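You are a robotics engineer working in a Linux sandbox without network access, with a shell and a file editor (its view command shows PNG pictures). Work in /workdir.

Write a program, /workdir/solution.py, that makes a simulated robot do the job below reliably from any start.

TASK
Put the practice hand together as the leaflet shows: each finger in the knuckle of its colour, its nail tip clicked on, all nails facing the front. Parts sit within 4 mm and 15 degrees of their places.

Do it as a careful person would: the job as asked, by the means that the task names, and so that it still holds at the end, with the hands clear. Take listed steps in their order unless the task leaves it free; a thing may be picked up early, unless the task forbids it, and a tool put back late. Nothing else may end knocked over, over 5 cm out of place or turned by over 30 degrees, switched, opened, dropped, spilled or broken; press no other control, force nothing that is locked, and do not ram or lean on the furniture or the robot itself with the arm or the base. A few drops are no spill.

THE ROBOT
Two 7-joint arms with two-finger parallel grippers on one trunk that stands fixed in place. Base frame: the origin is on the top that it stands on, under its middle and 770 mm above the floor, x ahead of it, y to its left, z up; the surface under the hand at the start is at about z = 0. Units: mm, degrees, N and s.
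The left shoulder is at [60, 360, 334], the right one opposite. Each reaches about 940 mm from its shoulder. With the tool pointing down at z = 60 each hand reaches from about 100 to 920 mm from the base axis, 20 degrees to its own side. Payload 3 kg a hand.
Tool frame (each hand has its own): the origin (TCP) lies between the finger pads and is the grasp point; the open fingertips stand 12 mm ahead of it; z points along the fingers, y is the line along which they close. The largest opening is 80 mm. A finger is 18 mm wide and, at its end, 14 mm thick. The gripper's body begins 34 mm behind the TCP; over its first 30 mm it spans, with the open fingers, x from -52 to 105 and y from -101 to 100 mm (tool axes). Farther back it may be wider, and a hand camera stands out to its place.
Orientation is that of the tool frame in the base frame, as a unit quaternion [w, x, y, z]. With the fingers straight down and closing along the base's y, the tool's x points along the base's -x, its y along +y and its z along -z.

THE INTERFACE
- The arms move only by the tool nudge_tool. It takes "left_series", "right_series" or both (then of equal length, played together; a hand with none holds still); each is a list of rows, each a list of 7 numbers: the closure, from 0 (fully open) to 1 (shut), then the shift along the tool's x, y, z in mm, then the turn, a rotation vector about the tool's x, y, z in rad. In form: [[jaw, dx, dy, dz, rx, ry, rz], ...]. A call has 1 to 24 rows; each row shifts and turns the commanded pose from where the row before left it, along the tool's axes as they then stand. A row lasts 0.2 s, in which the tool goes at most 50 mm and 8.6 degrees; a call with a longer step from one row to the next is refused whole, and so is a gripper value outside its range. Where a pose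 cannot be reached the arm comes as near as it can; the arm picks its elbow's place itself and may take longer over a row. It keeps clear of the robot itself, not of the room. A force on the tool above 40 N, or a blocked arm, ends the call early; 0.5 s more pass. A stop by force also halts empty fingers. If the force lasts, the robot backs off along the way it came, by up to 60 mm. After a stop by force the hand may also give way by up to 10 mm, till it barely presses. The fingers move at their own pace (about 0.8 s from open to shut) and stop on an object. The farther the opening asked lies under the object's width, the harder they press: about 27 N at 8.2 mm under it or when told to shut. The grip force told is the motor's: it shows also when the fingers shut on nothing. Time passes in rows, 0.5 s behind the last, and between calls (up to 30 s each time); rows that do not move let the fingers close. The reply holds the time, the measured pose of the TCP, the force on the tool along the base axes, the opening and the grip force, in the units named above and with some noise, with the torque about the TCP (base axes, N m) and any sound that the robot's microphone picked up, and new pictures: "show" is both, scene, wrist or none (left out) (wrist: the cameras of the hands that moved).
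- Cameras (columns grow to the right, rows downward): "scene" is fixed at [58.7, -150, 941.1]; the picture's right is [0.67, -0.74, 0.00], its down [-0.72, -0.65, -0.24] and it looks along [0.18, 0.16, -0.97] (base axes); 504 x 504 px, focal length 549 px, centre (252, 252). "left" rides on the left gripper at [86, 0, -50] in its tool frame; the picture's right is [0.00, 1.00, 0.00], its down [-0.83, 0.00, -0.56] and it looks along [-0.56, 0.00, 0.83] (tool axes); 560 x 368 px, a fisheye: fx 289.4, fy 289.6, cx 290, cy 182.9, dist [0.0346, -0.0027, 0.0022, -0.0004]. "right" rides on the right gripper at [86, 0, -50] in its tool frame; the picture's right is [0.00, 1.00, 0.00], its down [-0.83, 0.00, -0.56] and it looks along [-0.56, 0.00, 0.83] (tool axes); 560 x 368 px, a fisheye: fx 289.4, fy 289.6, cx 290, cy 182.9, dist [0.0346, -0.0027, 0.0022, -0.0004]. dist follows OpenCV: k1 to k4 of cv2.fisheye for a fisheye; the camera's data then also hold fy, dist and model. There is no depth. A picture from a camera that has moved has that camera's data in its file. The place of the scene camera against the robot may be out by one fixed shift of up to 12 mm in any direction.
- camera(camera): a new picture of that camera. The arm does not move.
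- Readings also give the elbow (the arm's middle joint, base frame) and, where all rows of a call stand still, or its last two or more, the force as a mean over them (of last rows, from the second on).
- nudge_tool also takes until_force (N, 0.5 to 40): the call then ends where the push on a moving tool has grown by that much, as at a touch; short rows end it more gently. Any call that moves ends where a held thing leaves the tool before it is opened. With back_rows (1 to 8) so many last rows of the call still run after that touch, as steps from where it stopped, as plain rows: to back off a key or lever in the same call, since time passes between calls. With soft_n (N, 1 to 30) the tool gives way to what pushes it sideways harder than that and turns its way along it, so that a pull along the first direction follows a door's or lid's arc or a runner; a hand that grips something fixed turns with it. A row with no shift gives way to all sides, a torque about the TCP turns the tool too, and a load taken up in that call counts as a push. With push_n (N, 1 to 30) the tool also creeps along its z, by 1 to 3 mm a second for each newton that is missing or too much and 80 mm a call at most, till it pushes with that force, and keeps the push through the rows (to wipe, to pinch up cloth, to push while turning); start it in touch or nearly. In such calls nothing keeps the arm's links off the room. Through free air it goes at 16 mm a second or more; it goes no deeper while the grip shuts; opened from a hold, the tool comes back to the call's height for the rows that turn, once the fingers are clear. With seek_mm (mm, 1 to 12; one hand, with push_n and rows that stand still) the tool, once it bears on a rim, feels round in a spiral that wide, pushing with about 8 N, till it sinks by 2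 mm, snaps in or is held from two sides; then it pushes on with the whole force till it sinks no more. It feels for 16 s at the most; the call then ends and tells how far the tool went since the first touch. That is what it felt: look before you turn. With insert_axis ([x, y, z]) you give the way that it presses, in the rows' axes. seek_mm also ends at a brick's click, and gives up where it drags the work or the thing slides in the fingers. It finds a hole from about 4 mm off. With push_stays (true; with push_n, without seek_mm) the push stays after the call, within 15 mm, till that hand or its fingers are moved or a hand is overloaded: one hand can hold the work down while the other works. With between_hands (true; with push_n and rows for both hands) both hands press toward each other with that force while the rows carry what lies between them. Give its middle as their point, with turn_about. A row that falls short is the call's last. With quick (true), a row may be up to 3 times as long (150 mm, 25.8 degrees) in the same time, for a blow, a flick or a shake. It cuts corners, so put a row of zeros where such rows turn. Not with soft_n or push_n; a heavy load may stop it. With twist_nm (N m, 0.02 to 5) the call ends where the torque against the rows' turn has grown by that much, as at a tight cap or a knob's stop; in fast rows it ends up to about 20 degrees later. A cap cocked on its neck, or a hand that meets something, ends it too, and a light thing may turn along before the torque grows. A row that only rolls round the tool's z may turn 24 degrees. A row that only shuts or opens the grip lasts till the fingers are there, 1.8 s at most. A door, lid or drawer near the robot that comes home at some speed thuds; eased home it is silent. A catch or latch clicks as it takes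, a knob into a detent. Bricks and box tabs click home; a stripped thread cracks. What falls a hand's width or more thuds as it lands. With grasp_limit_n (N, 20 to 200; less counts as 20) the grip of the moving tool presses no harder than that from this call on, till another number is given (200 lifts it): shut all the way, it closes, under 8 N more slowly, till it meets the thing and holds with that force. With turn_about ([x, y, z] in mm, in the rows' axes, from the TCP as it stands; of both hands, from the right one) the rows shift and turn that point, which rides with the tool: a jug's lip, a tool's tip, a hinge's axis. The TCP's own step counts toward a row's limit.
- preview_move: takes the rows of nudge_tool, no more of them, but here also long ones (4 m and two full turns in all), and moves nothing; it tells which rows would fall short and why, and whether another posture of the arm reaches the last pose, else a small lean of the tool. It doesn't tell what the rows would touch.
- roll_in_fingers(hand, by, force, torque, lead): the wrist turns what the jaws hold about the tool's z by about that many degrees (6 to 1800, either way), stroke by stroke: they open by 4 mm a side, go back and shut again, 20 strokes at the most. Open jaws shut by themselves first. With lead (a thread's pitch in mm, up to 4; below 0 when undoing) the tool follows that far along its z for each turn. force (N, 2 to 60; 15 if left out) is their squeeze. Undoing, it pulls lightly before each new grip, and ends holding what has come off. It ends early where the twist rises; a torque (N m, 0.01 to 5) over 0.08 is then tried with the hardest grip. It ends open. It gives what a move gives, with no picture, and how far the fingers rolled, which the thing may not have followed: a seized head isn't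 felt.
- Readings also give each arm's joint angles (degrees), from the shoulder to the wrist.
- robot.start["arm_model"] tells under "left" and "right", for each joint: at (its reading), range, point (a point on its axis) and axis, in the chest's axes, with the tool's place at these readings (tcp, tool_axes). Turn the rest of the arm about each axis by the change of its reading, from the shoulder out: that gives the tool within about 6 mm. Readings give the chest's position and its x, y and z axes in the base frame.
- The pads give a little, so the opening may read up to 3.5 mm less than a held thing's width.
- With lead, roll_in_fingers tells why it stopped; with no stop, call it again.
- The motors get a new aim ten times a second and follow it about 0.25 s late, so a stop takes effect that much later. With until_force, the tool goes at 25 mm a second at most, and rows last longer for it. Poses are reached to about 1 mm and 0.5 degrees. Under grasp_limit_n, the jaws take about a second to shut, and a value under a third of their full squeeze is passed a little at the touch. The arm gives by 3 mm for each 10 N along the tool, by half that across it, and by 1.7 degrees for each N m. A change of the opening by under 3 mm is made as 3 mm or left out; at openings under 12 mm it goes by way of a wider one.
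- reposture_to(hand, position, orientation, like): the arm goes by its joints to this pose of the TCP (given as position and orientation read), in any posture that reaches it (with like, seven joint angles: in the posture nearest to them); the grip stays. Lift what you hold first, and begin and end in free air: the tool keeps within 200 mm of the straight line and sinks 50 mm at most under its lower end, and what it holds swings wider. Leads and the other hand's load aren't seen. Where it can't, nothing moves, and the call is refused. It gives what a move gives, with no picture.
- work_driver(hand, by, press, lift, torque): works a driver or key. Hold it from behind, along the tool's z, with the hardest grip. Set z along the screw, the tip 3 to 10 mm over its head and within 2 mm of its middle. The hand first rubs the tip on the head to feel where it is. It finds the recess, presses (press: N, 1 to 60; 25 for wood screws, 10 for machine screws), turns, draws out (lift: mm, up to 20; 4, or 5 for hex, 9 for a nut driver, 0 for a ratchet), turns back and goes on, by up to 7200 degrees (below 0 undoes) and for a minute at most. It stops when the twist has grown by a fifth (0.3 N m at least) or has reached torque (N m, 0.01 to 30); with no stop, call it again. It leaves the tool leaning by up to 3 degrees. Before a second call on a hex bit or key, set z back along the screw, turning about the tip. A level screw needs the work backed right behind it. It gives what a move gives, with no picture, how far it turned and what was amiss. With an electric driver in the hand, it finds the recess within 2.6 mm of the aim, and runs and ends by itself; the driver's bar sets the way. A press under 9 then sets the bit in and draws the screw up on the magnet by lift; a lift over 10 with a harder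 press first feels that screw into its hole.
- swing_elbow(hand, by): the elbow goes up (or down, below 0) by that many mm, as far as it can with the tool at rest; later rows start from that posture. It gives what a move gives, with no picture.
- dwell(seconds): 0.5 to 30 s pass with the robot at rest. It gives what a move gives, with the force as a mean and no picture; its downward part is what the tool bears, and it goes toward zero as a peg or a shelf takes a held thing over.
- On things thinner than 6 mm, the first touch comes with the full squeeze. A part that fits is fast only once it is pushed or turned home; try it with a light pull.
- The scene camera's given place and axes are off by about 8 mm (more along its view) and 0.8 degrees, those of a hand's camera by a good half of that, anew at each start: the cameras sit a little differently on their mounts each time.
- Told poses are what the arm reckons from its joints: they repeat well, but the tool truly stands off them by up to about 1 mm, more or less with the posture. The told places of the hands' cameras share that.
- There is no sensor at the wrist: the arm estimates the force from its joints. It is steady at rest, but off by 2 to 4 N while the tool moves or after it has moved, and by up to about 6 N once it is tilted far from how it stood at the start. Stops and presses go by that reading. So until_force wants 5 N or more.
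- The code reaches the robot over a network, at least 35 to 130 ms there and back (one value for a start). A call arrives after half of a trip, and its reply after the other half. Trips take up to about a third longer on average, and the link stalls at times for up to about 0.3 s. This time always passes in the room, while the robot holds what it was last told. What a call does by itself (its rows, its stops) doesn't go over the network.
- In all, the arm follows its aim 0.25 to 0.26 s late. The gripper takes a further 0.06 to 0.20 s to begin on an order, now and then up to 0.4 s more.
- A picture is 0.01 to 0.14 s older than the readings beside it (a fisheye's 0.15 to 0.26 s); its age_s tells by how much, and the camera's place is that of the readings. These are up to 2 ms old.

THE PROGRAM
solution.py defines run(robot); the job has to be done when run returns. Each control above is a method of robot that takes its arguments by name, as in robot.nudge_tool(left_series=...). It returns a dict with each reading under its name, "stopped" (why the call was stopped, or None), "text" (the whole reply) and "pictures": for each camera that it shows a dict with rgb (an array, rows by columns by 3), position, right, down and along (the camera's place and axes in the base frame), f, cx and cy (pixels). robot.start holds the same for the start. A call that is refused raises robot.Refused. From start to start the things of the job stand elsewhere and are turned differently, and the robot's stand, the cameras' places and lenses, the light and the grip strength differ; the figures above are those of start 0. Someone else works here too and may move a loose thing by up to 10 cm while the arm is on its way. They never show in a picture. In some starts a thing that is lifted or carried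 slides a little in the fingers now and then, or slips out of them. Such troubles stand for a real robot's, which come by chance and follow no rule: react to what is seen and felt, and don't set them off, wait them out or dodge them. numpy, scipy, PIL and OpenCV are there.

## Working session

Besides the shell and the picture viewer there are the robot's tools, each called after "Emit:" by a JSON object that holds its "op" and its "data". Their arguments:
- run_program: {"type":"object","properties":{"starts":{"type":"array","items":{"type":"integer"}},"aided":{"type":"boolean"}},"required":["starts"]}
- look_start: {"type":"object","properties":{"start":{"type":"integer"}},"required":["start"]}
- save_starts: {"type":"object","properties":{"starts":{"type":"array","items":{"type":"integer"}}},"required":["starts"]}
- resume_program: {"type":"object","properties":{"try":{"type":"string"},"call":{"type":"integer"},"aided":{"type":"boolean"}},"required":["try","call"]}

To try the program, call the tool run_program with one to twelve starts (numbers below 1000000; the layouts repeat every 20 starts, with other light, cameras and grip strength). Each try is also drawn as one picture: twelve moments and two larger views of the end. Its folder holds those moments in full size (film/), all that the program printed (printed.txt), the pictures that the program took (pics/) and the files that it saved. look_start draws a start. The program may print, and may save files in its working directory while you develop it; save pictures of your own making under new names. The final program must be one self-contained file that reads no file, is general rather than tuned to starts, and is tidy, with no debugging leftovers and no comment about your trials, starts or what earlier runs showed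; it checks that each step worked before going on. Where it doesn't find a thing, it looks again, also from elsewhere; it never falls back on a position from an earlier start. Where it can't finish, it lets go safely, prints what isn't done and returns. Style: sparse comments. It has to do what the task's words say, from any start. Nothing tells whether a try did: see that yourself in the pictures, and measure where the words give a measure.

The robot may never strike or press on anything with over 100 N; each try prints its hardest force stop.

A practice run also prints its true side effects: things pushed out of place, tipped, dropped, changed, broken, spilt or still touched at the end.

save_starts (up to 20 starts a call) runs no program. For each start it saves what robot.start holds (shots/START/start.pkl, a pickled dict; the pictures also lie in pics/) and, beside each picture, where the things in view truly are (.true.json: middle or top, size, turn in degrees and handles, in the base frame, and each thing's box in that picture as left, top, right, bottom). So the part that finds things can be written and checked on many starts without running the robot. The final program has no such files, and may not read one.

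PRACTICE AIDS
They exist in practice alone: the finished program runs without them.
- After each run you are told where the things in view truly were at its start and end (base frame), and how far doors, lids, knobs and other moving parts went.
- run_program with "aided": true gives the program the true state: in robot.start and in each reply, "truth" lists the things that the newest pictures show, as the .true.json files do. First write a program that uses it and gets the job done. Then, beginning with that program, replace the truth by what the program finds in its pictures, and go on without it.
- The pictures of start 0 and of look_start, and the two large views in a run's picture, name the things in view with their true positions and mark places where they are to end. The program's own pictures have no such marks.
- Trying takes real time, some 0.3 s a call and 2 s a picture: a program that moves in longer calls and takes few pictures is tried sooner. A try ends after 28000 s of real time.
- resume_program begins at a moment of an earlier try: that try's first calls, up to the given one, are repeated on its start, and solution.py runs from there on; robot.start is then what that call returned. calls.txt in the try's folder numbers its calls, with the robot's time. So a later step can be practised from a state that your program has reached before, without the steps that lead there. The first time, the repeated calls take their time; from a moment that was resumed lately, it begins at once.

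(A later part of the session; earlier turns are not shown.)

```bash
cd /workdir; cat src/c_zsearch.py src/d_arm.py src/e_room.py
```

```text
# Searching the pictures for things, by the colours that their shapes would show.

Match = namedtuple("Match", "score shares thing")
REWARD = np.array([2, 2, 3, 2, 3, 3, 3, 3, 3, 2], np.float32)
WORK_AREA = np.stack(np.meshgrid(np.arange(90, 560, 3.0), np.arange(-480, 481, 3.0)), -1)


class Sight:
    """A view, less what known things hide in it."""

    def __init__(self, view, things):
        self.view, self.eye = view, view.eye
        grid = np.stack(np.meshgrid(*(np.arange(1.5, n, 4) for n in view.camera.size)), -1)
        pieces = [(piece, t.pose) for t in (*things, *view.carried) for piece in t.shape.pieces]
        self.depth = view.cast(pieces, grid.reshape(-1, 2))[2].reshape(grid.shape[:2]).astype(np.float32) + 2
        self.depth[[0, -1]] = self.depth[:, [0, -1]] = 0

    def read(self, x, y, z):
        """The colour cells at points in the camera's frame, and whether the points are in sight."""
        u, v = (np.clip(w + 0.5, 0, n - 1).astype(np.int32)
                for w, n in zip(self.view.camera.pixels(x, y, z), self.view.camera.size))
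        return self.view.cells[v, u], x * x + y * y + z * z < self.depth[v // 4, u // 4] ** 2


def agreement(shape, R, p, sights, count=2000):
    """For many poses: a score, and for each label the share of its area that shows that colour."""
    stride = 1 + len(shape.points) // count
    points, labels = shape.points[::stride].T.astype(np.float32), shape.labels[::stride]
    hits, areas = np.zeros((2, len(p), len(labels)), np.float32)
    for sight in sights:
        eye = np.einsum("nji,nj->ni", R, sight.eye.p - p) - shape.centre
        turned = (sight.eye.R.T @ R).astype(np.float32).transpose(1, 0, 2)
        cells, seen = sight.read(*(turned @ points + sight.eye.inv(p).T.astype(np.float32)[..., None]))
        nearness = (300 / np.linalg.norm(eye, axis=1, keepdims=True).clip(shape.radius * 3)) ** 2
        area = shape.shown[(eye @ SIDES.T).argmax(1), ::stride] * seen * nearness.astype(np.float32)
        hits, areas = hits + area * chances()[labels, cells], areas + area
    hits, areas = (stride * a @ np.eye(OTHER + 1, dtype=np.float32)[labels] for a in (hits, areas))
    score = hits @ REWARD - areas.sum(1)
    coloured = (hits[:, RED:OTHER].sum(1) + 1) / (areas[:, RED:OTHER].sum(1) + 1)
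    return score - 0.7 * areas.sum(1) * np.maximum(0, 1 - coloured / 0.25), hits / (areas + 20)


def stacked(poses):
    return np.array([pose.R for pose in poses]), np.array([pose.p for pose in poses])


def polished(thing, R, p, sights, jitter):
    """Improves each pose by trying small changes: shifts, turns about the vertical and about its own z."""
    shape, random, tries = thing.shape, np.random.default_rng(0), 24
    for scale in np.geomspace(1, 0.15, 10):
        change = random.normal(size=(len(p), tries, 5)) * jitter * scale
        change[:, 0] = 0
        change = change.reshape(-1, 5)
        centres = np.repeat(p + R @ shape.centre, tries, 0) + change[:, :3]
        R = turns(Z, np.radians(change[:, 3])) @ np.repeat(R, tries, 0) @ turns(Z, np.radians(change[:, 4]))
        p = centres - R @ shape.centre
        best = agreement(shape, R, p, sights, 400)[0].reshape(-1, tries).argmax(1) + np.arange(0, len(p), tries)
        R, p = R[best], p[best]
    return [Match(score, shares, thing.at(Pose(*pose)))
            for score, shares, *pose in zip(*agreement(shape, R, p, sights), p, R)]


def search(thing, groups, sights, jitter, keep):
    """Polishes the best pose from each of the most promising groups of poses; best first."""
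    found = []
    for R, p in groups:
        score = agreement(thing.shape, R, p, sights, 120)[0]
        found.append((score.max(), R[score.argmax()], p[score.argmax()]))
    found = sorted(found, key=lambda f: -f[0])[:keep]
    if not found:
        return []
    matches = polished(thing, np.array([f[1] for f in found]), np.array([f[2] for f in found]), sights, jitter)
    return sorted(matches, key=lambda m: -m.score)


def spots(sights, labels, height, size):
    """Places at a height where a patch of that size has these labels in all pictures; most distinct first."""
    points = np.c_[WORK_AREA.reshape(-1, 2), np.full(WORK_AREA.size // 2, height)]
    chance = chances()[labels].sum(0)
    total, count = np.zeros((2, len(points)))
    for sight in sights:
        cells, seen = sight.read(*sight.eye.inv(points).T.astype(np.float32))
        total, count = total + seen * chance[cells], count + seen
    mean = (total / (count + 0.3)).reshape(WORK_AREA.shape[:2])
    mean = cv2.GaussianBlur(mean, (0, 0), size / 12) - 0.5 * cv2.GaussianBlur(mean, (0, 0), size / 2.5)
    peaks = (mean == cv2.dilate(mean, np.ones((size // 3 | 1,) * 2))) & (mean > 0.25)
    return points[peaks.ravel()][np.argsort(-mean[peaks])]


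def around(radius):
    return [shift()] + [turn(Z, a) @ shift(radius) @ turn(Z, -a) for a in range(0, 360, 60)]


def stances(part, in_block):
    """The ways a part may stand, and lie, at the origin."""
    foot = 0 if part.is_tip or in_block else ROOT_PEG
    yaws, rolls = (range(0, 360, 30), (0, 60, 90, 120, 180, 240, 270, 300)) if part.is_tip else ([0], [0])
    standing = [spot @ shift(z=foot) @ turn(Z, yaw) for spot in around(3.5) for yaw in yaws]
    lying = [shift(z=part.radius + 0.3) @ turn(Z, heading) @ turn(Y, 90) @ turn(Z, roll) @ shift(z=-f * part.length)
             for heading in range(0, 360, 20) for roll in rolls for f in (0.3, 0.5, 0.7)]
    return stacked(standing), stacked(lying)


def assign(matches):
    """The poses of the best matches by name, at most one for a place."""
    def within(a, b):
        return a.shape.gap(a.pose.inv([b.centre]))[0] < 2

    taken = {}
    for _, _, thing in sorted(matches, key=lambda m: -m.score):
        if thing.name not in taken and not any(within(thing, t) or within(t, thing) for t in taken.values()):
            taken[thing.name] = thing
    return {name: thing.pose for name, thing in taken.items()}


def find_bases(things, views):
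    sights = [Sight(view, []) for view in views]
    R, p = stacked([spot @ turn(Z, yaw) for spot in around(14) for yaw in range(0, 360, 12)])
    groups = [(R, p + spot * (1, 1, 0)) for spot in spots(sights, [DARK, SKIN], 15, 100)[:7]]
    matches = [match for thing in things for match in search(thing, groups, sights, (6, 6, 0, 6, 0), 4)]
    return assign([match for match in matches if match.shares[DARK] > 0.55])


def find_leaflet(leaflet, views, others):
    """Tells the leaflet by the lower part of its print and the table before it."""
    sheet = [(x, y, z) for x in (-210, 210) for y, z in ((0, 0), (60, 119), (9, 0))]
    foot = Thing(leaflet.name, Shape([Piece(OTHER, sheet, leaflet.shape.pieces[0].marks),
                                      Piece(WOOD, box((-210, 210), (-40, 0), (0, 0.5)))], 15))
    groups = [stacked([shift(x, y) @ turn(Z, yaw) for x in range(340, 700, 15) for y in range(-320, 321, 25)])
              for yaw in range(-130, -49, 8)]
    matches = search(foot, groups, [Sight(view, others) for view in views], (12, 30, 0, 6, 0), 4)
    return assign([match for match in matches if min(match.shares[[DARK, OTHER]]) > 0.4])


def find_parts(parts, views, others, bases):
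    """Looks for loose parts on the table and on the bases."""
    def beyond(base, points):
        return base.shape.pieces[0].gap(base.pose.inv(points * (1, 1, 0) + 6 * Z))

    sights = [Sight(view, others) for view in views]
    places = []
    for base, height in [(None, 9), (None, 27)] + [(base, 9) for base in bases]:
        top = base.shape.pieces[0].corners[:, 2].max() if base else 0
        found = spots(sights, [SKIN, RED, YELLOW, GREEN, BLUE, PURPLE], top + height, 16)
        there = beyond(base, found) < 6 if base else np.min([beyond(b, found) for b in bases], axis=0) > -4
        places += [(np.r_[spot[:2], top], int(top > HAND_BASE)) for spot in found[there][:20]]
    matches = []
    for part in parts:
        ways = [stances(part, False), stances(part, True)]
        groups = [(R, p + spot) for spot, in_block in places for R, p in ways[in_block]]
        matches += [match for match in search(part, groups, sights, (2.5, 2.5, 0.7, 10, 15), 7)
                    if match.shares[SKIN] > 0.5 and match.shares[part.digit.colour] > 0.08
                    and all(base.shape.gap(base.pose.inv([match.thing.centre]))[0] > 3 for base in bases)]
    return assign(matches)

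# Arms: kinematics and moves.

DOWN = turn(Y, 180)
JOINT_MARGIN = np.radians([8, 6, 8, 5, 10, 8, 10])
LINK_RADII = np.array([74, 70, 66, 66, 66, 66, 66, 64, 64, 64, 64, 62, 55, 50, 56, 58, 55, 55, 62.0])
TRUNK_LINKS = 6


class Trouble(Exception):
    """A step did not go as planned."""


class Chain:
    """The joints of one arm. Postures come in rows, many at a time."""

    def __init__(self, start, side):
        model = start["arm_model"][side]
        chest = Pose(start["chest position"], np.array(start["chest axes"]).T)
        self.zero, self.limits = np.radians(model["at"]), np.radians(model["range"])
        self.points, self.axes = chest(model["point"]), unit(model["axis"]) @ chest.R.T
        self.tool = chest @ Pose(model["tcp"], Rotation.from_matrix(np.array(model["tool_axes"]).T).as_matrix())
        self.shoulder = self.points[1]

    def forward(self, q):
        R, t = np.tile(np.eye(3), (len(q), 1, 1)), np.zeros((len(q), 3))
        points, axes = [], []
        for i in range(7):
            points.append(R @ self.points[i] + t)
            axes.append(R @ self.axes[i])
            R = R @ turns(self.axes[i], q[:, i] - self.zero[i])
            t = points[-1] - R @ self.points[i]
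        return R @ self.tool.p + t, R @ self.tool.R, np.stack(points, 1), np.stack(axes, 1)

    def pose(self, q):
        p, R, _, _ = self.forward(q[None])
        return Pose(p[0], R[0])

    def converge(self, pose, q, rounds, elbow=None):
        """Damped least squares from the postures q; tells which of them arrive."""
        q = q.copy()
        for _ in range(rounds):
            p, R, points, axes = self.forward(q)
            error = np.c_[(pose.p - p) / 300, Rotation.from_matrix(pose.R @ R.transpose(0, 2, 1)).as_rotvec()]
            J = np.concatenate([np.cross(axes, p[:, None] - points) / 300, axes], axis=2)
            arrived = np.linalg.norm(error, axis=1) < 2e-3
            if elbow is not None:
                pull = np.cross(axes, points[:, 3:4] - points) * (np.arange(7) < 3)[:, None]
                J, error = np.concatenate([J, pull / 2000], axis=2), np.c_[error, (elbow - points[:, 3]) / 2000]
            elif arrived.all():
                break
            step = np.linalg.solve(J @ J.transpose(0, 2, 1) + 2e-4 * np.eye(7), J @ error[..., None])[..., 0]
            q += step / np.maximum(1, np.abs(step).max(1, keepdims=True) / 0.4)
            q[:, :6] = np.clip(q[:, :6], self.limits[:6, 0], self.limits[:6, 1])
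        return q, arrived

    def slack(self, q):
        return (np.minimum(q - self.limits[:, 0], self.limits[:, 1] - q) - JOINT_MARGIN).min(-1)

    def postures(self, pose):
        """Postures that reach the pose, each with a measure of its awkwardness, best first."""
        reach = pose((0, 0, -207)) - self.shoulder
        side = unit(np.cross(Z, reach))
        up = unit(np.cross(reach, side))
        swing, twist = np.radians(list(itertools.product((0, -20, 20, -40, 40, -60, 60), (0, -100, 100)))).T
        elbow = self.shoulder + 0.4 * reach + 300 * (np.outer(np.cos(swing), up) + np.outer(np.sin(swing), side))
        q = np.tile([np.arctan2(reach[1], reach[0]) * self.axes[0, 2], -0.3, 0, 2.1, 0, 1.1, 0], (len(swing), 1))
        q[:, 4] = twist
        q, arrived = self.converge(pose, self.converge(pose, q, 22, elbow)[0], 8)
        middle = self.limits[6].mean()
        q[:, 6] = (q[:, 6] - middle + np.pi) % (2 * np.pi) - np.pi + middle
        cost = np.abs(swing) + 0.3 * np.abs(q[:, 2]) + 0.3 * np.abs(q[:, 4]) + 4 * np.maximum(0, 0.2 - self.slack(q))
        found = []
        for i in np.argsort(cost):
            if arrived[i] and self.slack(q[i]) > 0 and all(np.abs(q[i] - other).max() > 0.1 for _, other in found):
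                found.append((cost[i], q[i]))
        return found

    def follow(self, q, poses):
        """The postures that straight moves through the poses lead to, or None."""
        path, least = [], min(0, self.slack(q)) - 0.02
        for pose in poses:
            q, arrived = self.converge(pose, q.reshape(1, 7), 8)
            if not arrived[0] or self.slack(q[0]) < least:
                return None
            path.append(q[0])
        return path

    def spheres(self, q):
        """The middles of spheres, with LINK_RADII, that cover the links."""
        p, R, points, axes = (a[0] for a in self.forward(q[None]))
        shoulder, upper, elbow, wrist = points[1:5]
        along = axes[4] * np.sign(axes[4] @ (wrist - elbow))
        inward = axes[5] * -np.sign(shoulder[1])
        return np.array(
            [shoulder - h * Z for h in (305, 260, 190, 110)]
            + [shoulder + s * axes[1] for s in (-58, 58)]
            + [shoulder + f * (upper - shoulder) for f in (0.4, 0.75)]
            + [elbow + s * axes[3] for s in (-55, 55)]
            + [wrist - d * along + s * inward for d, s in ((370, 0), (270, 0), (180, 45), (90, 75), (0, 75), (0, 0))]
            + [p - d * R[:, 2] for d in (240, 190, 140)])


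def backed(pose, distance):
    return pose @ shift(z=-distance)


def between(a, b, step=25.0, degrees=8.0):
    """Poses along the straight move from a to b, ending with b."""
    d = a.step_to(b)
    n = int(np.ceil(max(1e-6, norm(d[:3]) / step, np.degrees(norm(d[3:])) / degrees)))
    return [a.nudged(d * k / n) for k in range(1, n + 1)]


class Arm:
    def __init__(self, robot, side):
        self.robot, self.side = robot, side
        self.chain = Chain(robot.start, side)
        self.load = self.hold = self.first_hold = None
        self.read(robot.start)
        self.aim, self.jaw = self.pose, 1 - self.opening / 80
        self.camera = Camera(robot.start["pictures"][side], self.pose)

    def read(self, reply):
        w, x, y, z = reply[self.side + "_orientation"]
        self.pose = Pose(reply[self.side + "_position"], Rotation.from_quat([x, y, z, w]).as_matrix())
        self.q = np.radians(reply[self.side + "_joint angles"])
        self.opening = reply[self.side + "_opening"]
        self.force = np.array(reply[self.side + "_force"])
        self.stopped, self.text = reply["stopped"], reply["text"]
        if self.load and (self.opening < self.load.radius or "left the tool" in str(self.stopped)):
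            lost, self.load, self.aim = self.load, None, self.pose
            raise Trouble(f"the {lost.name} slipped out")

    @property
    def overhang(self):
        return self.hold(self.load.shape.corners)[:, 2].max() if self.load else 0

    def gripper(self, pose=None, opening=None):
        return Thing("gripper", gripper_shape(round(self.opening if opening is None else opening)), pose or self.pose)

    def tools(self, pose):
        """The gripper and its load, at a pose."""
        return [self.gripper(pose)] + ([self.load.at(pose @ self.hold)] if self.load else [])

    def play(self, rows, **options):
        rows = [[float(np.clip(self.jaw, 0, 1)), *map(float, row)] for row in rows]
        self.read(self.robot.nudge_tool(**{self.side + "_series": rows}, **options))

    def line(self, goal, step=45.0, settle=1, **options):
        """Moves straight to the goal; tells whether it got there without a stop."""
        poses = [self.aim] + between(self.aim, goal, step) + [goal] * settle
        for i in range(0, len(poses) - 1, 24):
            leg = poses[i:i + 25]
            self.play([a.step_to(b) for a, b in zip(leg, leg[1:])], **options)
            if "lies on the row's line" in self.text:
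                way = unit(goal.p - leg[0].p)
                self.aim = Pose(leg[0].p + way * (way @ (self.pose.p - leg[0].p)), goal.R)
                return False
            if self.stopped or "out of reach" in self.text:
                self.aim = self.pose
                return False
            self.aim = leg[-1]
        return True

    def go(self, goal, step=45.0, **options):
        if not self.line(goal, step, **options):
            raise Trouble(f"the {self.side} arm was stopped: {self.stopped or 'out of reach'}")

    def line_up(self, goal, distances, point):
        """Nears the goal along its z, taking out the sideways miss of a point of the tool. Returns the aim."""
        aim = goal
        for distance in distances:
            self.go(backed(aim, distance), 5, settle=0, until_force=15)
            aim = aim @ Pose(0.5 * (point - (goal.inv @ self.pose)(point)) * (1, 1, 0))
            dbg('  step', self.pose.step_to(goal) * (1, 1, 1, 57, 57, 57), (point - (goal.inv @ self.pose)(point))[:2])
        return aim

    def swing(self, q, goal):
        x, y, z, w = Rotation.from_matrix(goal.R).as_quat().tolist()
        try:
            self.read(self.robot.reposture_to(hand=self.side, position=goal.p.tolist(), orientation=[w, x, y, z],
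                                              like=np.degrees(q).tolist()))
        except self.robot.Refused as refusal:
            raise Trouble(f"the {self.side} arm cannot swing there: {refusal}")
        self.aim = self.pose if self.stopped else goal
        if self.stopped:
            raise Trouble(f"the {self.side} arm was stopped: {self.stopped}")

    def jaws(self, opening):
        self.jaw = 1 - opening / 80
        self.play(np.zeros((2, 6)))

    def look(self):
        self.play(np.zeros((1, 6)))
        return View(self.robot.camera(camera=self.side)["pictures"][self.side], self)



# The room: what stands where, and safe ways through it.

Route = namedtuple("Route", "cost arm q poses last_q")
REST = np.radians([30, -28, -50, 106, 0, 85, -30])
LINK_ROOM, TOOL_ROOM = 25, 10


class Room:
    def __init__(self, robot):
        self.arms = [Arm(robot, "left"), Arm(robot, "right")]
        self.hand = Thing("practice hand", hand_shape())
        self.block = Thing("finger block", plate_shape(20))
        self.board = Thing("nail tip board", plate_shape(12))
        self.leaflet = Thing("leaflet", leaflet_shape())
        self.bases = [self.hand, self.block, self.board]
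        self.fingers = [Part(digit, False) for digit in DIGITS]
        self.tips = [Part(digit, True) for digit in DIGITS]
        self.parts = self.fingers + self.tips
        self.unseen = {thing: Thing(thing.name, Shape([Piece(OTHER, box(x, y, (0, 265)))], 40), Pose())
                       for thing, x, y in ((self.hand, (190, 420), (-170, 170)),
                                           (self.leaflet, (420, 800), (-420, 420)))}
        self.posts = np.array([(5, 0, 50, 70), (40, 0, 120, 35)] + [(12 - 0.18 * z, 0, z, 25) for z in range(130, 900, 30)])

    def other(self, arm):
        return self.arms[arm is self.arms[0]]

    def things(self, *but):
        """All that is known to stand in the room."""
        but += tuple(arm.load for arm in self.arms)
        return [t for t in (*self.bases, self.leaflet, *self.parts) if t.pose is not None and t not in but]

    def obstacles(self, *but):
        """The known things, and the spaces where tall things that are not found yet may stand."""
        return self.things(*but) + [space for t, space in self.unseen.items() if t.pose is None and t not in but]

    def room_gap(self, tools, things, limit=40.0):
        """The free distance from grippers and parts to the table and the things."""
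        for tool in tools:
            limit = min(limit, tool.pose(tool.shape.corners)[:, 2].min())
            for thing in things:
                limit = thing.gap(tool, limit) if limit > 0 else limit
        return limit

    def arm_gap(self, arm, q, other_q):
        """How much more room than it needs an arm in a posture has to the robot itself and the large things."""
        other = self.other(arm)
        mine, theirs = arm.chain.spheres(q), other.chain.spheres(other_q)
        moving, radii = mine[TRUNK_LINKS:], LINK_RADII[TRUNK_LINKS:]
        balls = np.vstack([np.c_[theirs, LINK_RADII], self.posts])
        gaps = [(np.linalg.norm(moving[:, None] - balls[:, :3], axis=2) - radii[:, None] - balls[:, 3]).min()
                - LINK_ROOM + TOOL_ROOM, (moving[:, 2] - radii).min()]
        balls = np.vstack([balls, np.c_[mine, LINK_RADII][:TRUNK_LINKS + 2]])
        gripper = arm.gripper(arm.chain.pose(q), 40)
        local = gripper.pose.inv(balls[:, :3])
        gaps.append((gripper.shape.tree.query(local)[0] - balls[:, 3]).min())
        for thing in [other.gripper(other.chain.pose(other_q), 40)] + self.obstacles(self.block, self.board, *self.parts):
            gaps.append((thing.shape.gap(thing.pose.inv(moving)) - radii).min())
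        return min(gaps) - TOOL_ROOM

    def route(self, arm, poses, other_q=REST):
        """The best posture from which the arm can pass through the poses, given the other arm's posture."""
        way = [p for a, b in zip(poses[::-1], poses[-2::-1]) for p in between(a, b, 50, 15)]
        best = None
        for cost, q in arm.chain.postures(poses[-1])[:8]:
            if best and best.cost < cost:
                break
            gap = self.arm_gap(arm, q, other_q)
            path = arm.chain.follow(q, way) if gap > 0 else None
            if path is not None:
                gap = min([gap] + [self.arm_gap(arm, step, other_q) for step in path[::-2]])
                cost += max(0, 1 - gap / 25)
                if gap > 0 and (not best or cost < best.cost):
                    best = Route(cost, arm, ([q] + path)[-1], poses, q)
        return best

    def raised(self, pose, below, way=Z):
        """The pose moved one way till the gripper, and what hangs below it, clear all that stands on the table."""
        tops = [t.pose(t.shape.corners)[:, 2].max() for t in self.obstacles(self.leaflet)]
        lowest = min(pose(gripper_shape(40).corners)[:, 2].min(), pose((0, 0, below))[2])
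        return Pose(pose.p + way / way[2] * max(0, max(tops) + 30 - lowest), pose.R)

    def is_clear(self, arm, postures, margin, goal_checked=True):
        """Tells whether a way has the margin, or at least what its start and a checked goal have."""
        def gaps(q):
            tools = arm.tools(arm.chain.pose(q))
            return np.array([self.arm_gap(arm, q, other.q), self.room_gap(tools, things, margin) - margin])

        other = self.other(arm)
        things = self.obstacles() + other.tools(other.pose)
        least = np.minimum(0, np.minimum(gaps(arm.q), gaps(postures[-1]) if goal_checked else 0)) - 1
        return all((gaps(q) >= least).all() for q in postures)

    def travel(self, route):
        """Brings the arm to the first pose of a route, in the route's posture."""
        arm, goal = route.arm, route.poses[0]
        path = arm.chain.follow(arm.q, between(arm.aim, goal, 20, 5))
        if path and np.abs(path[-1] - route.q).max() < 0.15 and self.is_clear(arm, path, 20):
            return arm.go(goal)
        self.rise(arm)
        for q in self.joint_path(arm, route.q):
            arm.swing(q, goal if q is route.q else arm.chain.pose(q))

    def rise(self, arm):
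        """Lifts the tool over all that stands on the table, as far as the arm has room."""
        for pose in between(arm.aim, self.raised(arm.aim, arm.overhang), 30)[::-1]:
            path = arm.chain.follow(arm.q, between(arm.aim, pose))
            if norm(pose.p - arm.aim.p) > 5 and path and self.is_clear(arm, path, 10, goal_checked=False):
                return arm.go(pose, settle=0)

    def joint_path(self, arm, goal):
        def steps(a, b, size):
            return np.linspace(a, b, 2 + int(np.abs((b - a) * (1, 1, 1, 1, 0.6, 0.6, 0.4)).max() / size))[1:]

        def higher(q, height):
            pose = arm.chain.pose(q)
            return arm.chain.converge(Pose(pose.p + height * Z, pose.R), q[None], 12)[0][0]

        middle = (arm.q + goal) / 2
        detours = ([], [higher(middle, 70)], [higher(arm.q, 70), higher(goal, 70)],
                   [higher(arm.q, 150), higher(middle, 200), higher(goal, 150)], [higher(arm.q, 100), REST],
                   [higher(arm.q, 100), REST, higher(goal, 150)])
        for detour in detours:
            legs = list(zip([arm.q] + detour, detour + [goal]))
            if self.is_clear(arm, [q for a, b in legs for q in steps(a, b, 0.05)], 20):
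                return [q for a, b in legs for q in steps(a, b, 0.7)][:-1] + [goal]
        raise Trouble(f"the {arm.side} arm finds no clear way")

    def park(self, arm):
        if np.abs(arm.q - REST).max() > 0.2:
            self.travel(Route(0, arm, REST, [arm.chain.pose(REST)], REST))

    def take_over(self, route):
        """Parks the other arm and travels."""
        self.park(self.other(route.arm))
        self.travel(route)
```

```bash
cd /workdir; cat src/f_plan.py src/g_survey.py
```

```text
# Planning: where to look from, how to take hold and where to hand over.

Grasp = namedtuple("Grasp", "cost pose opening")
Pick = namedtuple("Pick", "cost route grasp")
Handover = namedtuple("Handover", "cost giving taking grasp")
HOVER, JAW_ROOM, STAGGER = 36.0, 12.0, 23.5


def axial_grasps(part, height):
    """Grasps that take a part from its top, closing about front to back. The camera should see a tip's nail."""
    def cost(side, skew):
        wrong_side = 0.04 * abs(part.digit.fan) * (side * part.digit.x < 0)
        return wrong_side + (((skew - 24) / 30) ** 2 if part.is_tip else (skew / 40) ** 2)

    return sorted((Grasp(cost(side, skew), shift(z=height) @ turn(Z, 90 + side * (90 - skew)) @ DOWN,
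                         2 * part.radius + JAW_ROOM) for side in (-1, 1) for skew in (0, 18, -18, 36, -36)),
                  key=lambda grasp: grasp.cost)


def from_above(part, height, opening, skew, lean, roll):
    """A tool pose on a lying part; unskewed, it closes across the part with the camera toward its foot."""
    down = unit(-part.pose.R[2] * (1, 1, 0))
    pose = Pose(R=np.c_[-Z, np.cross(down, -Z), down]) @ turn(Z, skew) @ turn(Y, lean) @ turn(X, roll)
    fingertips = pose(box((-9.5, 9.5), (-opening / 2 - 14.5, opening / 2 + 14.5), (11.5,)))
    lift = ((fingertips @ down).max() - part.radius + 1.5) / (pose.R[:, 2] @ down)
    return shift(z=height) @ backed(pose, max(0, lift)) if lift < 9 else None


def cross_grasps(part):
    """Grasps on a lying part that leave its top free for the other gripper."""
    opening = 2 * part.radius + JAW_ROOM
    ways = [(0, -12, 0), (0, 0, 0.3), (0, -22, 0.3), (180, 12, 0.3), (180, 22, 0.5)]
    grasps = [Grasp(cost + abs(roll) / 15, from_above(part, part.top_hold - STAGGER - abs(lean) / 10, opening,
                                                      skew, lean, roll), opening)
              for skew, lean, cost in ways for roll in (0, 6, -6)]
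    return [grasp for grasp in grasps if grasp.pose]


def moving_grasps(part):
    """Grasps on a lying part that only serve to move it: across, askew or by its ends."""
    low, high = (0, TIP_BODY) if part.is_tip else (-ROOT_PEG, part.length + TOP_PEG)
    ways = [(0, part.length / 2, 2 * part.radius + JAW_ROOM, 0)]
    if high - low < 62:
        ways.append((90, (low + high) / 2, high - low + JAW_ROOM, 0.5))
    if part.length > 30:
        ways += [(skew, part.length / 2, 2.5 * part.radius + 2 * JAW_ROOM, 1) for skew in (35, -35)]
    grasps = [Grasp(cost + abs(lean) / 30, from_above(part, height, opening, skew + flip, lean, 0), opening)
              for skew, height, opening, cost in ways for flip in (0, 180) for lean in (0, 12, -12, 24, -24, 34)]
    return [grasp for grasp in grasps if grasp.pose]


def cheapest(options):
    return min(filter(None, options), key=lambda option: option[0], default=None)


class Planner(Room):
    def __init__(self, robot):
        super().__init__(robot)
        self.random = np.random.default_rng(0)
        self.daring = 0.0

    def whim(self):
        """A random cost, so that a plan that failed is not chosen again and again."""
        return self.daring * self.random.random()

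    def hidden(self, eye, points, things):
        """The share of the points that things hide from an eye."""
        rays, distance = unit(points - eye), np.linalg.norm(points - eye, axis=1)
        hits = [piece.hit(t.pose.inv(eye), rays @ t.pose.R) for t in things for piece in t.shape.pieces]
        return np.mean(np.min(hits + [distance], axis=0) < distance - 2)

    def viewpoints(self, arms, target, distance, count, across=np.zeros(3)):
        """Routes to look at a target from up to so many different sides, if possible across a direction."""
        options = []
        for arm, yaw in itertools.product(arms, range(0, 360, 30)):
            for pitch in (15, 0):
                axes = turn(Z, yaw) @ DOWN @ turn(Y, pitch)
                pose = Pose(target - axes(arm.camera.pose((0, 0, distance))), axes.R)
                if self.room_gap(arm.tools(pose), self.obstacles(), 25) >= 25:
                    route = self.route(arm, [pose])
                    if route:
                        hidden = self.hidden(pose(arm.camera.pose.p), target + SIDES[::9] * 8, self.things(*self.parts))
                        cost = route.cost + 2 * hidden + 3 * (pose.R[:, 0] @ across) ** 2 + self.whim()
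                        options.append((cost, yaw, route))
                        break
        chosen = []
        for _, yaw, route in sorted(options, key=lambda option: option[0]):
            if len(chosen) < count and all(abs((yaw - other + 180) % 360 - 180) > 80 for other, _ in chosen):
                chosen.append((yaw, route))
        return sorted((route for _, route in chosen), key=lambda route: (route.arm.side, route.q[6]))

    def approach(self, arm, part, pose, grasp, hover):
        """A route down to a part at a pose, with the jaws opened round it."""
        def gap(poses):
            return self.room_gap([arm.gripper(p, grasp.opening) for p in poses], self.obstacles(part), 8)

        tool = pose @ grasp.pose
        low, below = backed(tool, hover), grasp.pose.inv(part.shape.corners)[:, 2].max()
        tightest = gap([tool, backed(tool, hover / 2), low])
        if tightest < 0.5 or not self.route(arm, [low, tool]):
            return None
        entries = [self.raised(low, below), self.raised(low, below, -tool.R[:, 2]), Pose(low.p + 50 * Z, low.R),
                   backed(low, 40)]
        for cost, high in zip((0, 0, 0.6, 1), entries):
            route = gap(between(low, high)) > min(7, tightest) and self.route(arm, [high, low, tool])
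            if route:
                return route._replace(cost=route.cost + cost + (8 - tightest) / 8 + self.whim())

    def picks(self, part, grasps):
        """All ways to pick up a part with these grasps, cheapest first."""
        routes = [(self.approach(arm, part, part.pose, grasp, HOVER), grasp) for grasp in grasps for arm in self.arms]
        return sorted((Pick(route.cost + grasp.cost, route, grasp) for route, grasp in routes if route),
                      key=lambda pick: pick.cost)

    def place_route(self, arm, part, grasp):
        seat = self.hand.pose @ part.seat
        route = self.approach(arm, part, seat, grasp, part.travel + 20)
        if route:
            mouth = seat(lathe([(1 + TOP_PEG * part.is_tip, 6)], 8))
            eye = (seat @ shift(z=part.travel + 5) @ grasp.pose)(arm.camera.pose.p)
            return route._replace(cost=route.cost + 3 * self.hidden(eye, mouth, self.things(part)))

    def plan(self, part):
        return self.plan_standing(part) if part.standing else self.plan_lying(part)

    def plan_standing(self, part):
        """The best pick after which the same arm can put a standing part in."""
        best = None
        for pick in self.picks(part, axial_grasps(part, part.deep_hold)):
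            place = (not best or pick.cost < best.cost) and self.place_route(pick.route.arm, part, pick.grasp)
            if place:
                best = cheapest([best, pick._replace(cost=pick.cost + place.cost)])
        return best

    def plan_lying(self, part):
        """The best pick of a lying part after which the other arm can take it over."""
        return next((pick for pick in self.picks(part, cross_grasps(part))[:8]
                     if self.plan_handover(pick.route.arm, part, pick.grasp.pose.inv)), None)

    def plan_handover(self, giver, part, hold):
        """Where the other arm takes a part by its top out of the giver's grasp."""
        taker, holding = self.other(giver), giver.gripper(hold.inv, 2 * part.radius)
        grasps = []
        for grasp in axial_grasps(part, part.top_hold):
            gap = min(holding.gap(taker.gripper(backed(grasp.pose, d), grasp.opening), 3) for d in (0, 20))
            place = gap > 0.8 and self.place_route(taker, part, grasp)
            if place:
                grasps.append(grasp._replace(cost=grasp.cost + place.cost + (3 - gap) / 3))
        grasps.sort(key=lambda grasp: grasp.cost)
        side, back = np.sign(giver.chain.shoulder[1]), -hold.inv.R[:, 2]
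        giver_up = turn(Z, -90 - np.degrees(np.arctan2(back[1], back[0])))
        meetings = [(abs(tilt - 45) / 40 + abs(heading) / 50 + abs(spin) / 50 + abs(x - 400) / 200 + z / 300 - 0.9,
                     shift(x, 0, z) @ turn(Z, 90 * (1 + side) + heading) @ turn(X, -tilt) @ turn(Z, spin) @ giver_up)
                    for tilt in (45, 25, 65) for heading in (0, 35, -35) for spin in (0, 35, -35)
                    for x in (330, 400, 470) for z in (270, 330)]
        best = None
        for cost, place in sorted(meetings, key=lambda meeting: meeting[0]):
            if not grasps or best and best.cost < cost + grasps[0].cost + 1:
                break
            tool = place @ hold.inv
            if self.room_gap([giver.gripper(tool, 40), part.at(place)], self.obstacles(part), 25) < 25:
                continue
            giving = self.route(giver, [backed(tool, 50), tool])
            for grasp in grasps[:4] if giving else []:
                tool = place @ grasp.pose
                if self.room_gap([taker.gripper(tool, 40)], self.obstacles(part), 25) >= 25:
                    taking = self.route(taker, [backed(tool, 90), backed(tool, HOVER), tool], giving.last_q)
                    if taking and self.arm_gap(giver, giving.q, taking.last_q) > 0:
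                        total = cost + grasp.cost + giving.cost + taking.cost + self.whim()
                        best = cheapest([best, Handover(total, giving, taking, grasp)])
        return best

    def clearings(self, arm, part, grasp):
        """Routes on which an arm can set a part down in the open: upright if held by its top, else lying."""
        pose = DOWN @ grasp.pose.inv
        axis = pose.R[:, 2]
        level = Z if axis[2] > 0.8 else unit(axis * (1, 1, 0))
        pose = Pose(R=Rotation.align_vectors([level], [axis])[0].as_matrix()) @ pose
        pose = shift(*-pose(part.shape.centre)[:2], 0.5 - pose(part.shape.corners)[:, 2].min()) @ pose
        grid = np.array([(x, y, 10) for x in range(260, 480, 30) for y in range(-330, 331, 30)], float)
        room = np.min([t.shape.tree.query(t.pose.inv(grid))[0] - 60 * (t in (self.hand, self.leaflet))
                       for t in self.things(part)], axis=0)
        for spot in grid[np.argsort(-np.minimum(room, 70) + np.abs(grid[:, 1]) / 50)[:12]]:
            for heading in self.random.permutation(range(0, 360, 45)):
                route = self.approach(arm, part, shift(*spot[:2]) @ turn(Z, heading) @ pose, grasp, HOVER)
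                if route:
                    yield route


# Finding out where everything is.

OVERVIEWS = [[(320, 0), (290, 230), (290, -230)], [(400, 130), (400, -130), (240, 0)], [(330, 330), (330, -330)]]
SWEEPS = [[(280, 0), (280, 230), (280, -230)], [(390, y) for y in range(-360, 361, 180)],
          [(190, y) for y in range(-360, 361, 180)]]
SLIDING = leeway((8, 8, 0.3), (0.1, 0.1, 5))
STEADY = leeway((1.5, 1.5, 1), (0.2, 0.2, 0.7), shift(z=110))
WOBBLING = leeway((0.8, 0.8, 0.4), (2, 2, 3), shift(z=-ROOT_PEG / 2))


def resting(part):
    if part.standing:
        return leeway((3, 3, 1), (0.7, 0.7, 15))
    up = unit(part.pose.R[2] * (1, 1, 0))
    return leeway((3, 1, 3), (1.5, 8, 20), Pose(part.length / 2 * Z, np.c_[np.cross(up, Z), up, Z]))


def is_there(thing, views, others):
    """Tells whether the views show a thing's colours where it should be."""
    shares = agreement(thing.shape, *stacked([thing.pose]), [Sight(view, others) for view in views])[1][0]
    dbg('shares', thing.name, shares[SKIN], shares[thing.digit.colour] if isinstance(thing, Part) else shares[DARK])
    return shares[SKIN] > 0.4 if isinstance(thing, Part) else shares[DARK] > 0.5


class Surveyor(Planner):
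    surveyed = False

    def tour(self, routes):
        views = []
        for route in sorted(routes, key=lambda route: route.arm.side):
            try:
                self.take_over(route)
                views.append(route.arm.look())
            except Trouble as trouble:
                print(trouble)
        return views

    def close_views(self, point, views):
        """The views that show a point from near by, nearest first."""
        def shows(view):
            pixel = view.project(point)
            return (np.abs(pixel - view.camera.size / 2) < view.camera.size / 2 - 35).all()

        near = [view for view in views if norm(view.eye.p - point) < 270 and shows(view)]
        return sorted(near, key=lambda view: norm(view.eye.p - point))

    def follow_hand(self):
        for part in self.parts:
            if part.seated:
                part.pose = self.hand.pose @ part.seat

    def survey(self):
        """Finds all things anew, and looks from more places as long as some are missing."""
        for thing in self.things():
            thing.pose = None
        views = []
        for spots_to_see in OVERVIEWS:
            views += self.tour([route for x, y in spots_to_see
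                                for route in self.viewpoints(self.arms, np.array([x, y, 0]), 410, 2)])
            if self.locate_bases(views):
                break
        else:
            raise Trouble("the hand, the block and the board are not all to be seen")
        routes = [route for plate, height in ((self.block, 45), (self.board, 25))
                  for route in self.viewpoints(self.arms, plate.pose((0, 0, height)), 200, 2)]
        routes += [route for arm in self.arms for route in self.viewpoints([arm], self.hand.pose((0, 0, 120)), 200, 2)]
        views += self.tour(routes)
        free = {**dict.fromkeys(self.bases, SLIDING), **{arm.camera: leeway(4, 0.6) for arm in self.arms}}
        others = self.things(*self.bases)
        refine(free, views, others, (6, 4))
        met = refine({**free, **dict.fromkeys(views, leeway(0.3, 0.06))}, views, others, (3, 2, 2))
        dbg('calibrated', met, [arm.camera.told.step_to(arm.camera.pose) * (1, 1, 1, 57, 57, 57) for arm in self.arms])
        self.follow_hand()
        self.locate_parts(views)
        self.surveyed = True
        dbg('survey', self, views)

    def locate_bases(self, views):
        poses = find_bases(self.bases, views)
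        dbg('bases', list(poses))
        if len(poses) < len(self.bases):
            return False
        hand, block, board = self.bases
        for base in self.bases:
            base.pose = poses[base.name]
        cameras = {arm.camera: leeway(4, 0.6) for arm in self.arms}
        refine_best([{}, {block: board.pose, board: block.pose}], {block: SLIDING, board: SLIDING, **cameras},
                    views, [], (12, 8, 4, 2))
        either_way = polished(hand, *stacked([hand.pose, hand.pose @ turn(Z, 180)]),
                              [Sight(view, []) for view in views], (4, 4, 0, 4, 0))
        refine_best([{hand: match.thing.pose} for match in either_way], {hand: SLIDING}, views, [], (6, 4, 2))
        met = refine({**dict.fromkeys(self.bases, SLIDING), **cameras}, views, [], (3, 2))
        dbg('bases met', met)
        self.follow_hand()
        self.leaflet.pose = find_leaflet(self.leaflet, views, self.things(self.leaflet)).get(self.leaflet.name)
        return True

    def locate_parts(self, views):
        """Finds the parts that are neither held nor seen in their places."""
        held = [arm.load for arm in self.arms]
        loose = [part for part in self.parts if part not in held and not (
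            part.seated and is_there(part, self.close_views(part.centre, views), self.things(part)))]
        sweeps, visited = iter(SWEEPS), []
        while loose:
            poses = find_parts(loose, views, self.things(*loose), self.bases)
            for part in loose:
                part.pose = poses.get(part.name)
            targets = [part.centre for part in loose if part.pose and len(self.close_views(part.centre, views)) < 2
                       and all(norm(part.centre - other) > 30 for other in visited)]
            visited += targets
            routes = [route for target in targets for route in self.viewpoints(self.arms, target, 190, 2)]
            if not targets and len(poses) < len(loose):
                targets = next(sweeps, [])
                routes = [route for x, y in targets for route in self.viewpoints(self.arms, np.array([x, y, 0]), 260, 2)]
            dbg('parts', len(poses), len(loose), len(targets))
            if not targets:
                break
            views += self.tour(routes)
        for part in loose:
            perched = part.at(self.hand.pose @ part.seat @ shift(z=7 * part.is_tip))
            if part.pose:
                part.seated = False
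            elif part.seated:
                print(f"the {part.name} is not seen well in its place, nor anywhere else")
            elif is_there(perched, self.close_views(perched.centre, views), self.things()):
                part.pose = perched.pose
            if part.pose:
                self.fit_part(part, resting(part), self.close_views(part.centre, views)[:3])
        self.follow_hand()

    def fit_part(self, part, spread, views):
        """Fits a part that is roughly known; tells the share of its edges that were met."""
        others = self.things(part)
        if part.is_tip:
            return refine({part: spread}, views, others, (6, 4, 3, 2))
        before = part.pose
        distinct = read_turn(part, spread, views, others)
        dbg('turn', part.name, distinct, (before.inv @ part.pose).angle)
        return refine({part: leeway((1, 1, 0.5), (0.5, 0.5, 8))}, views, others, (2, 1.5))
```

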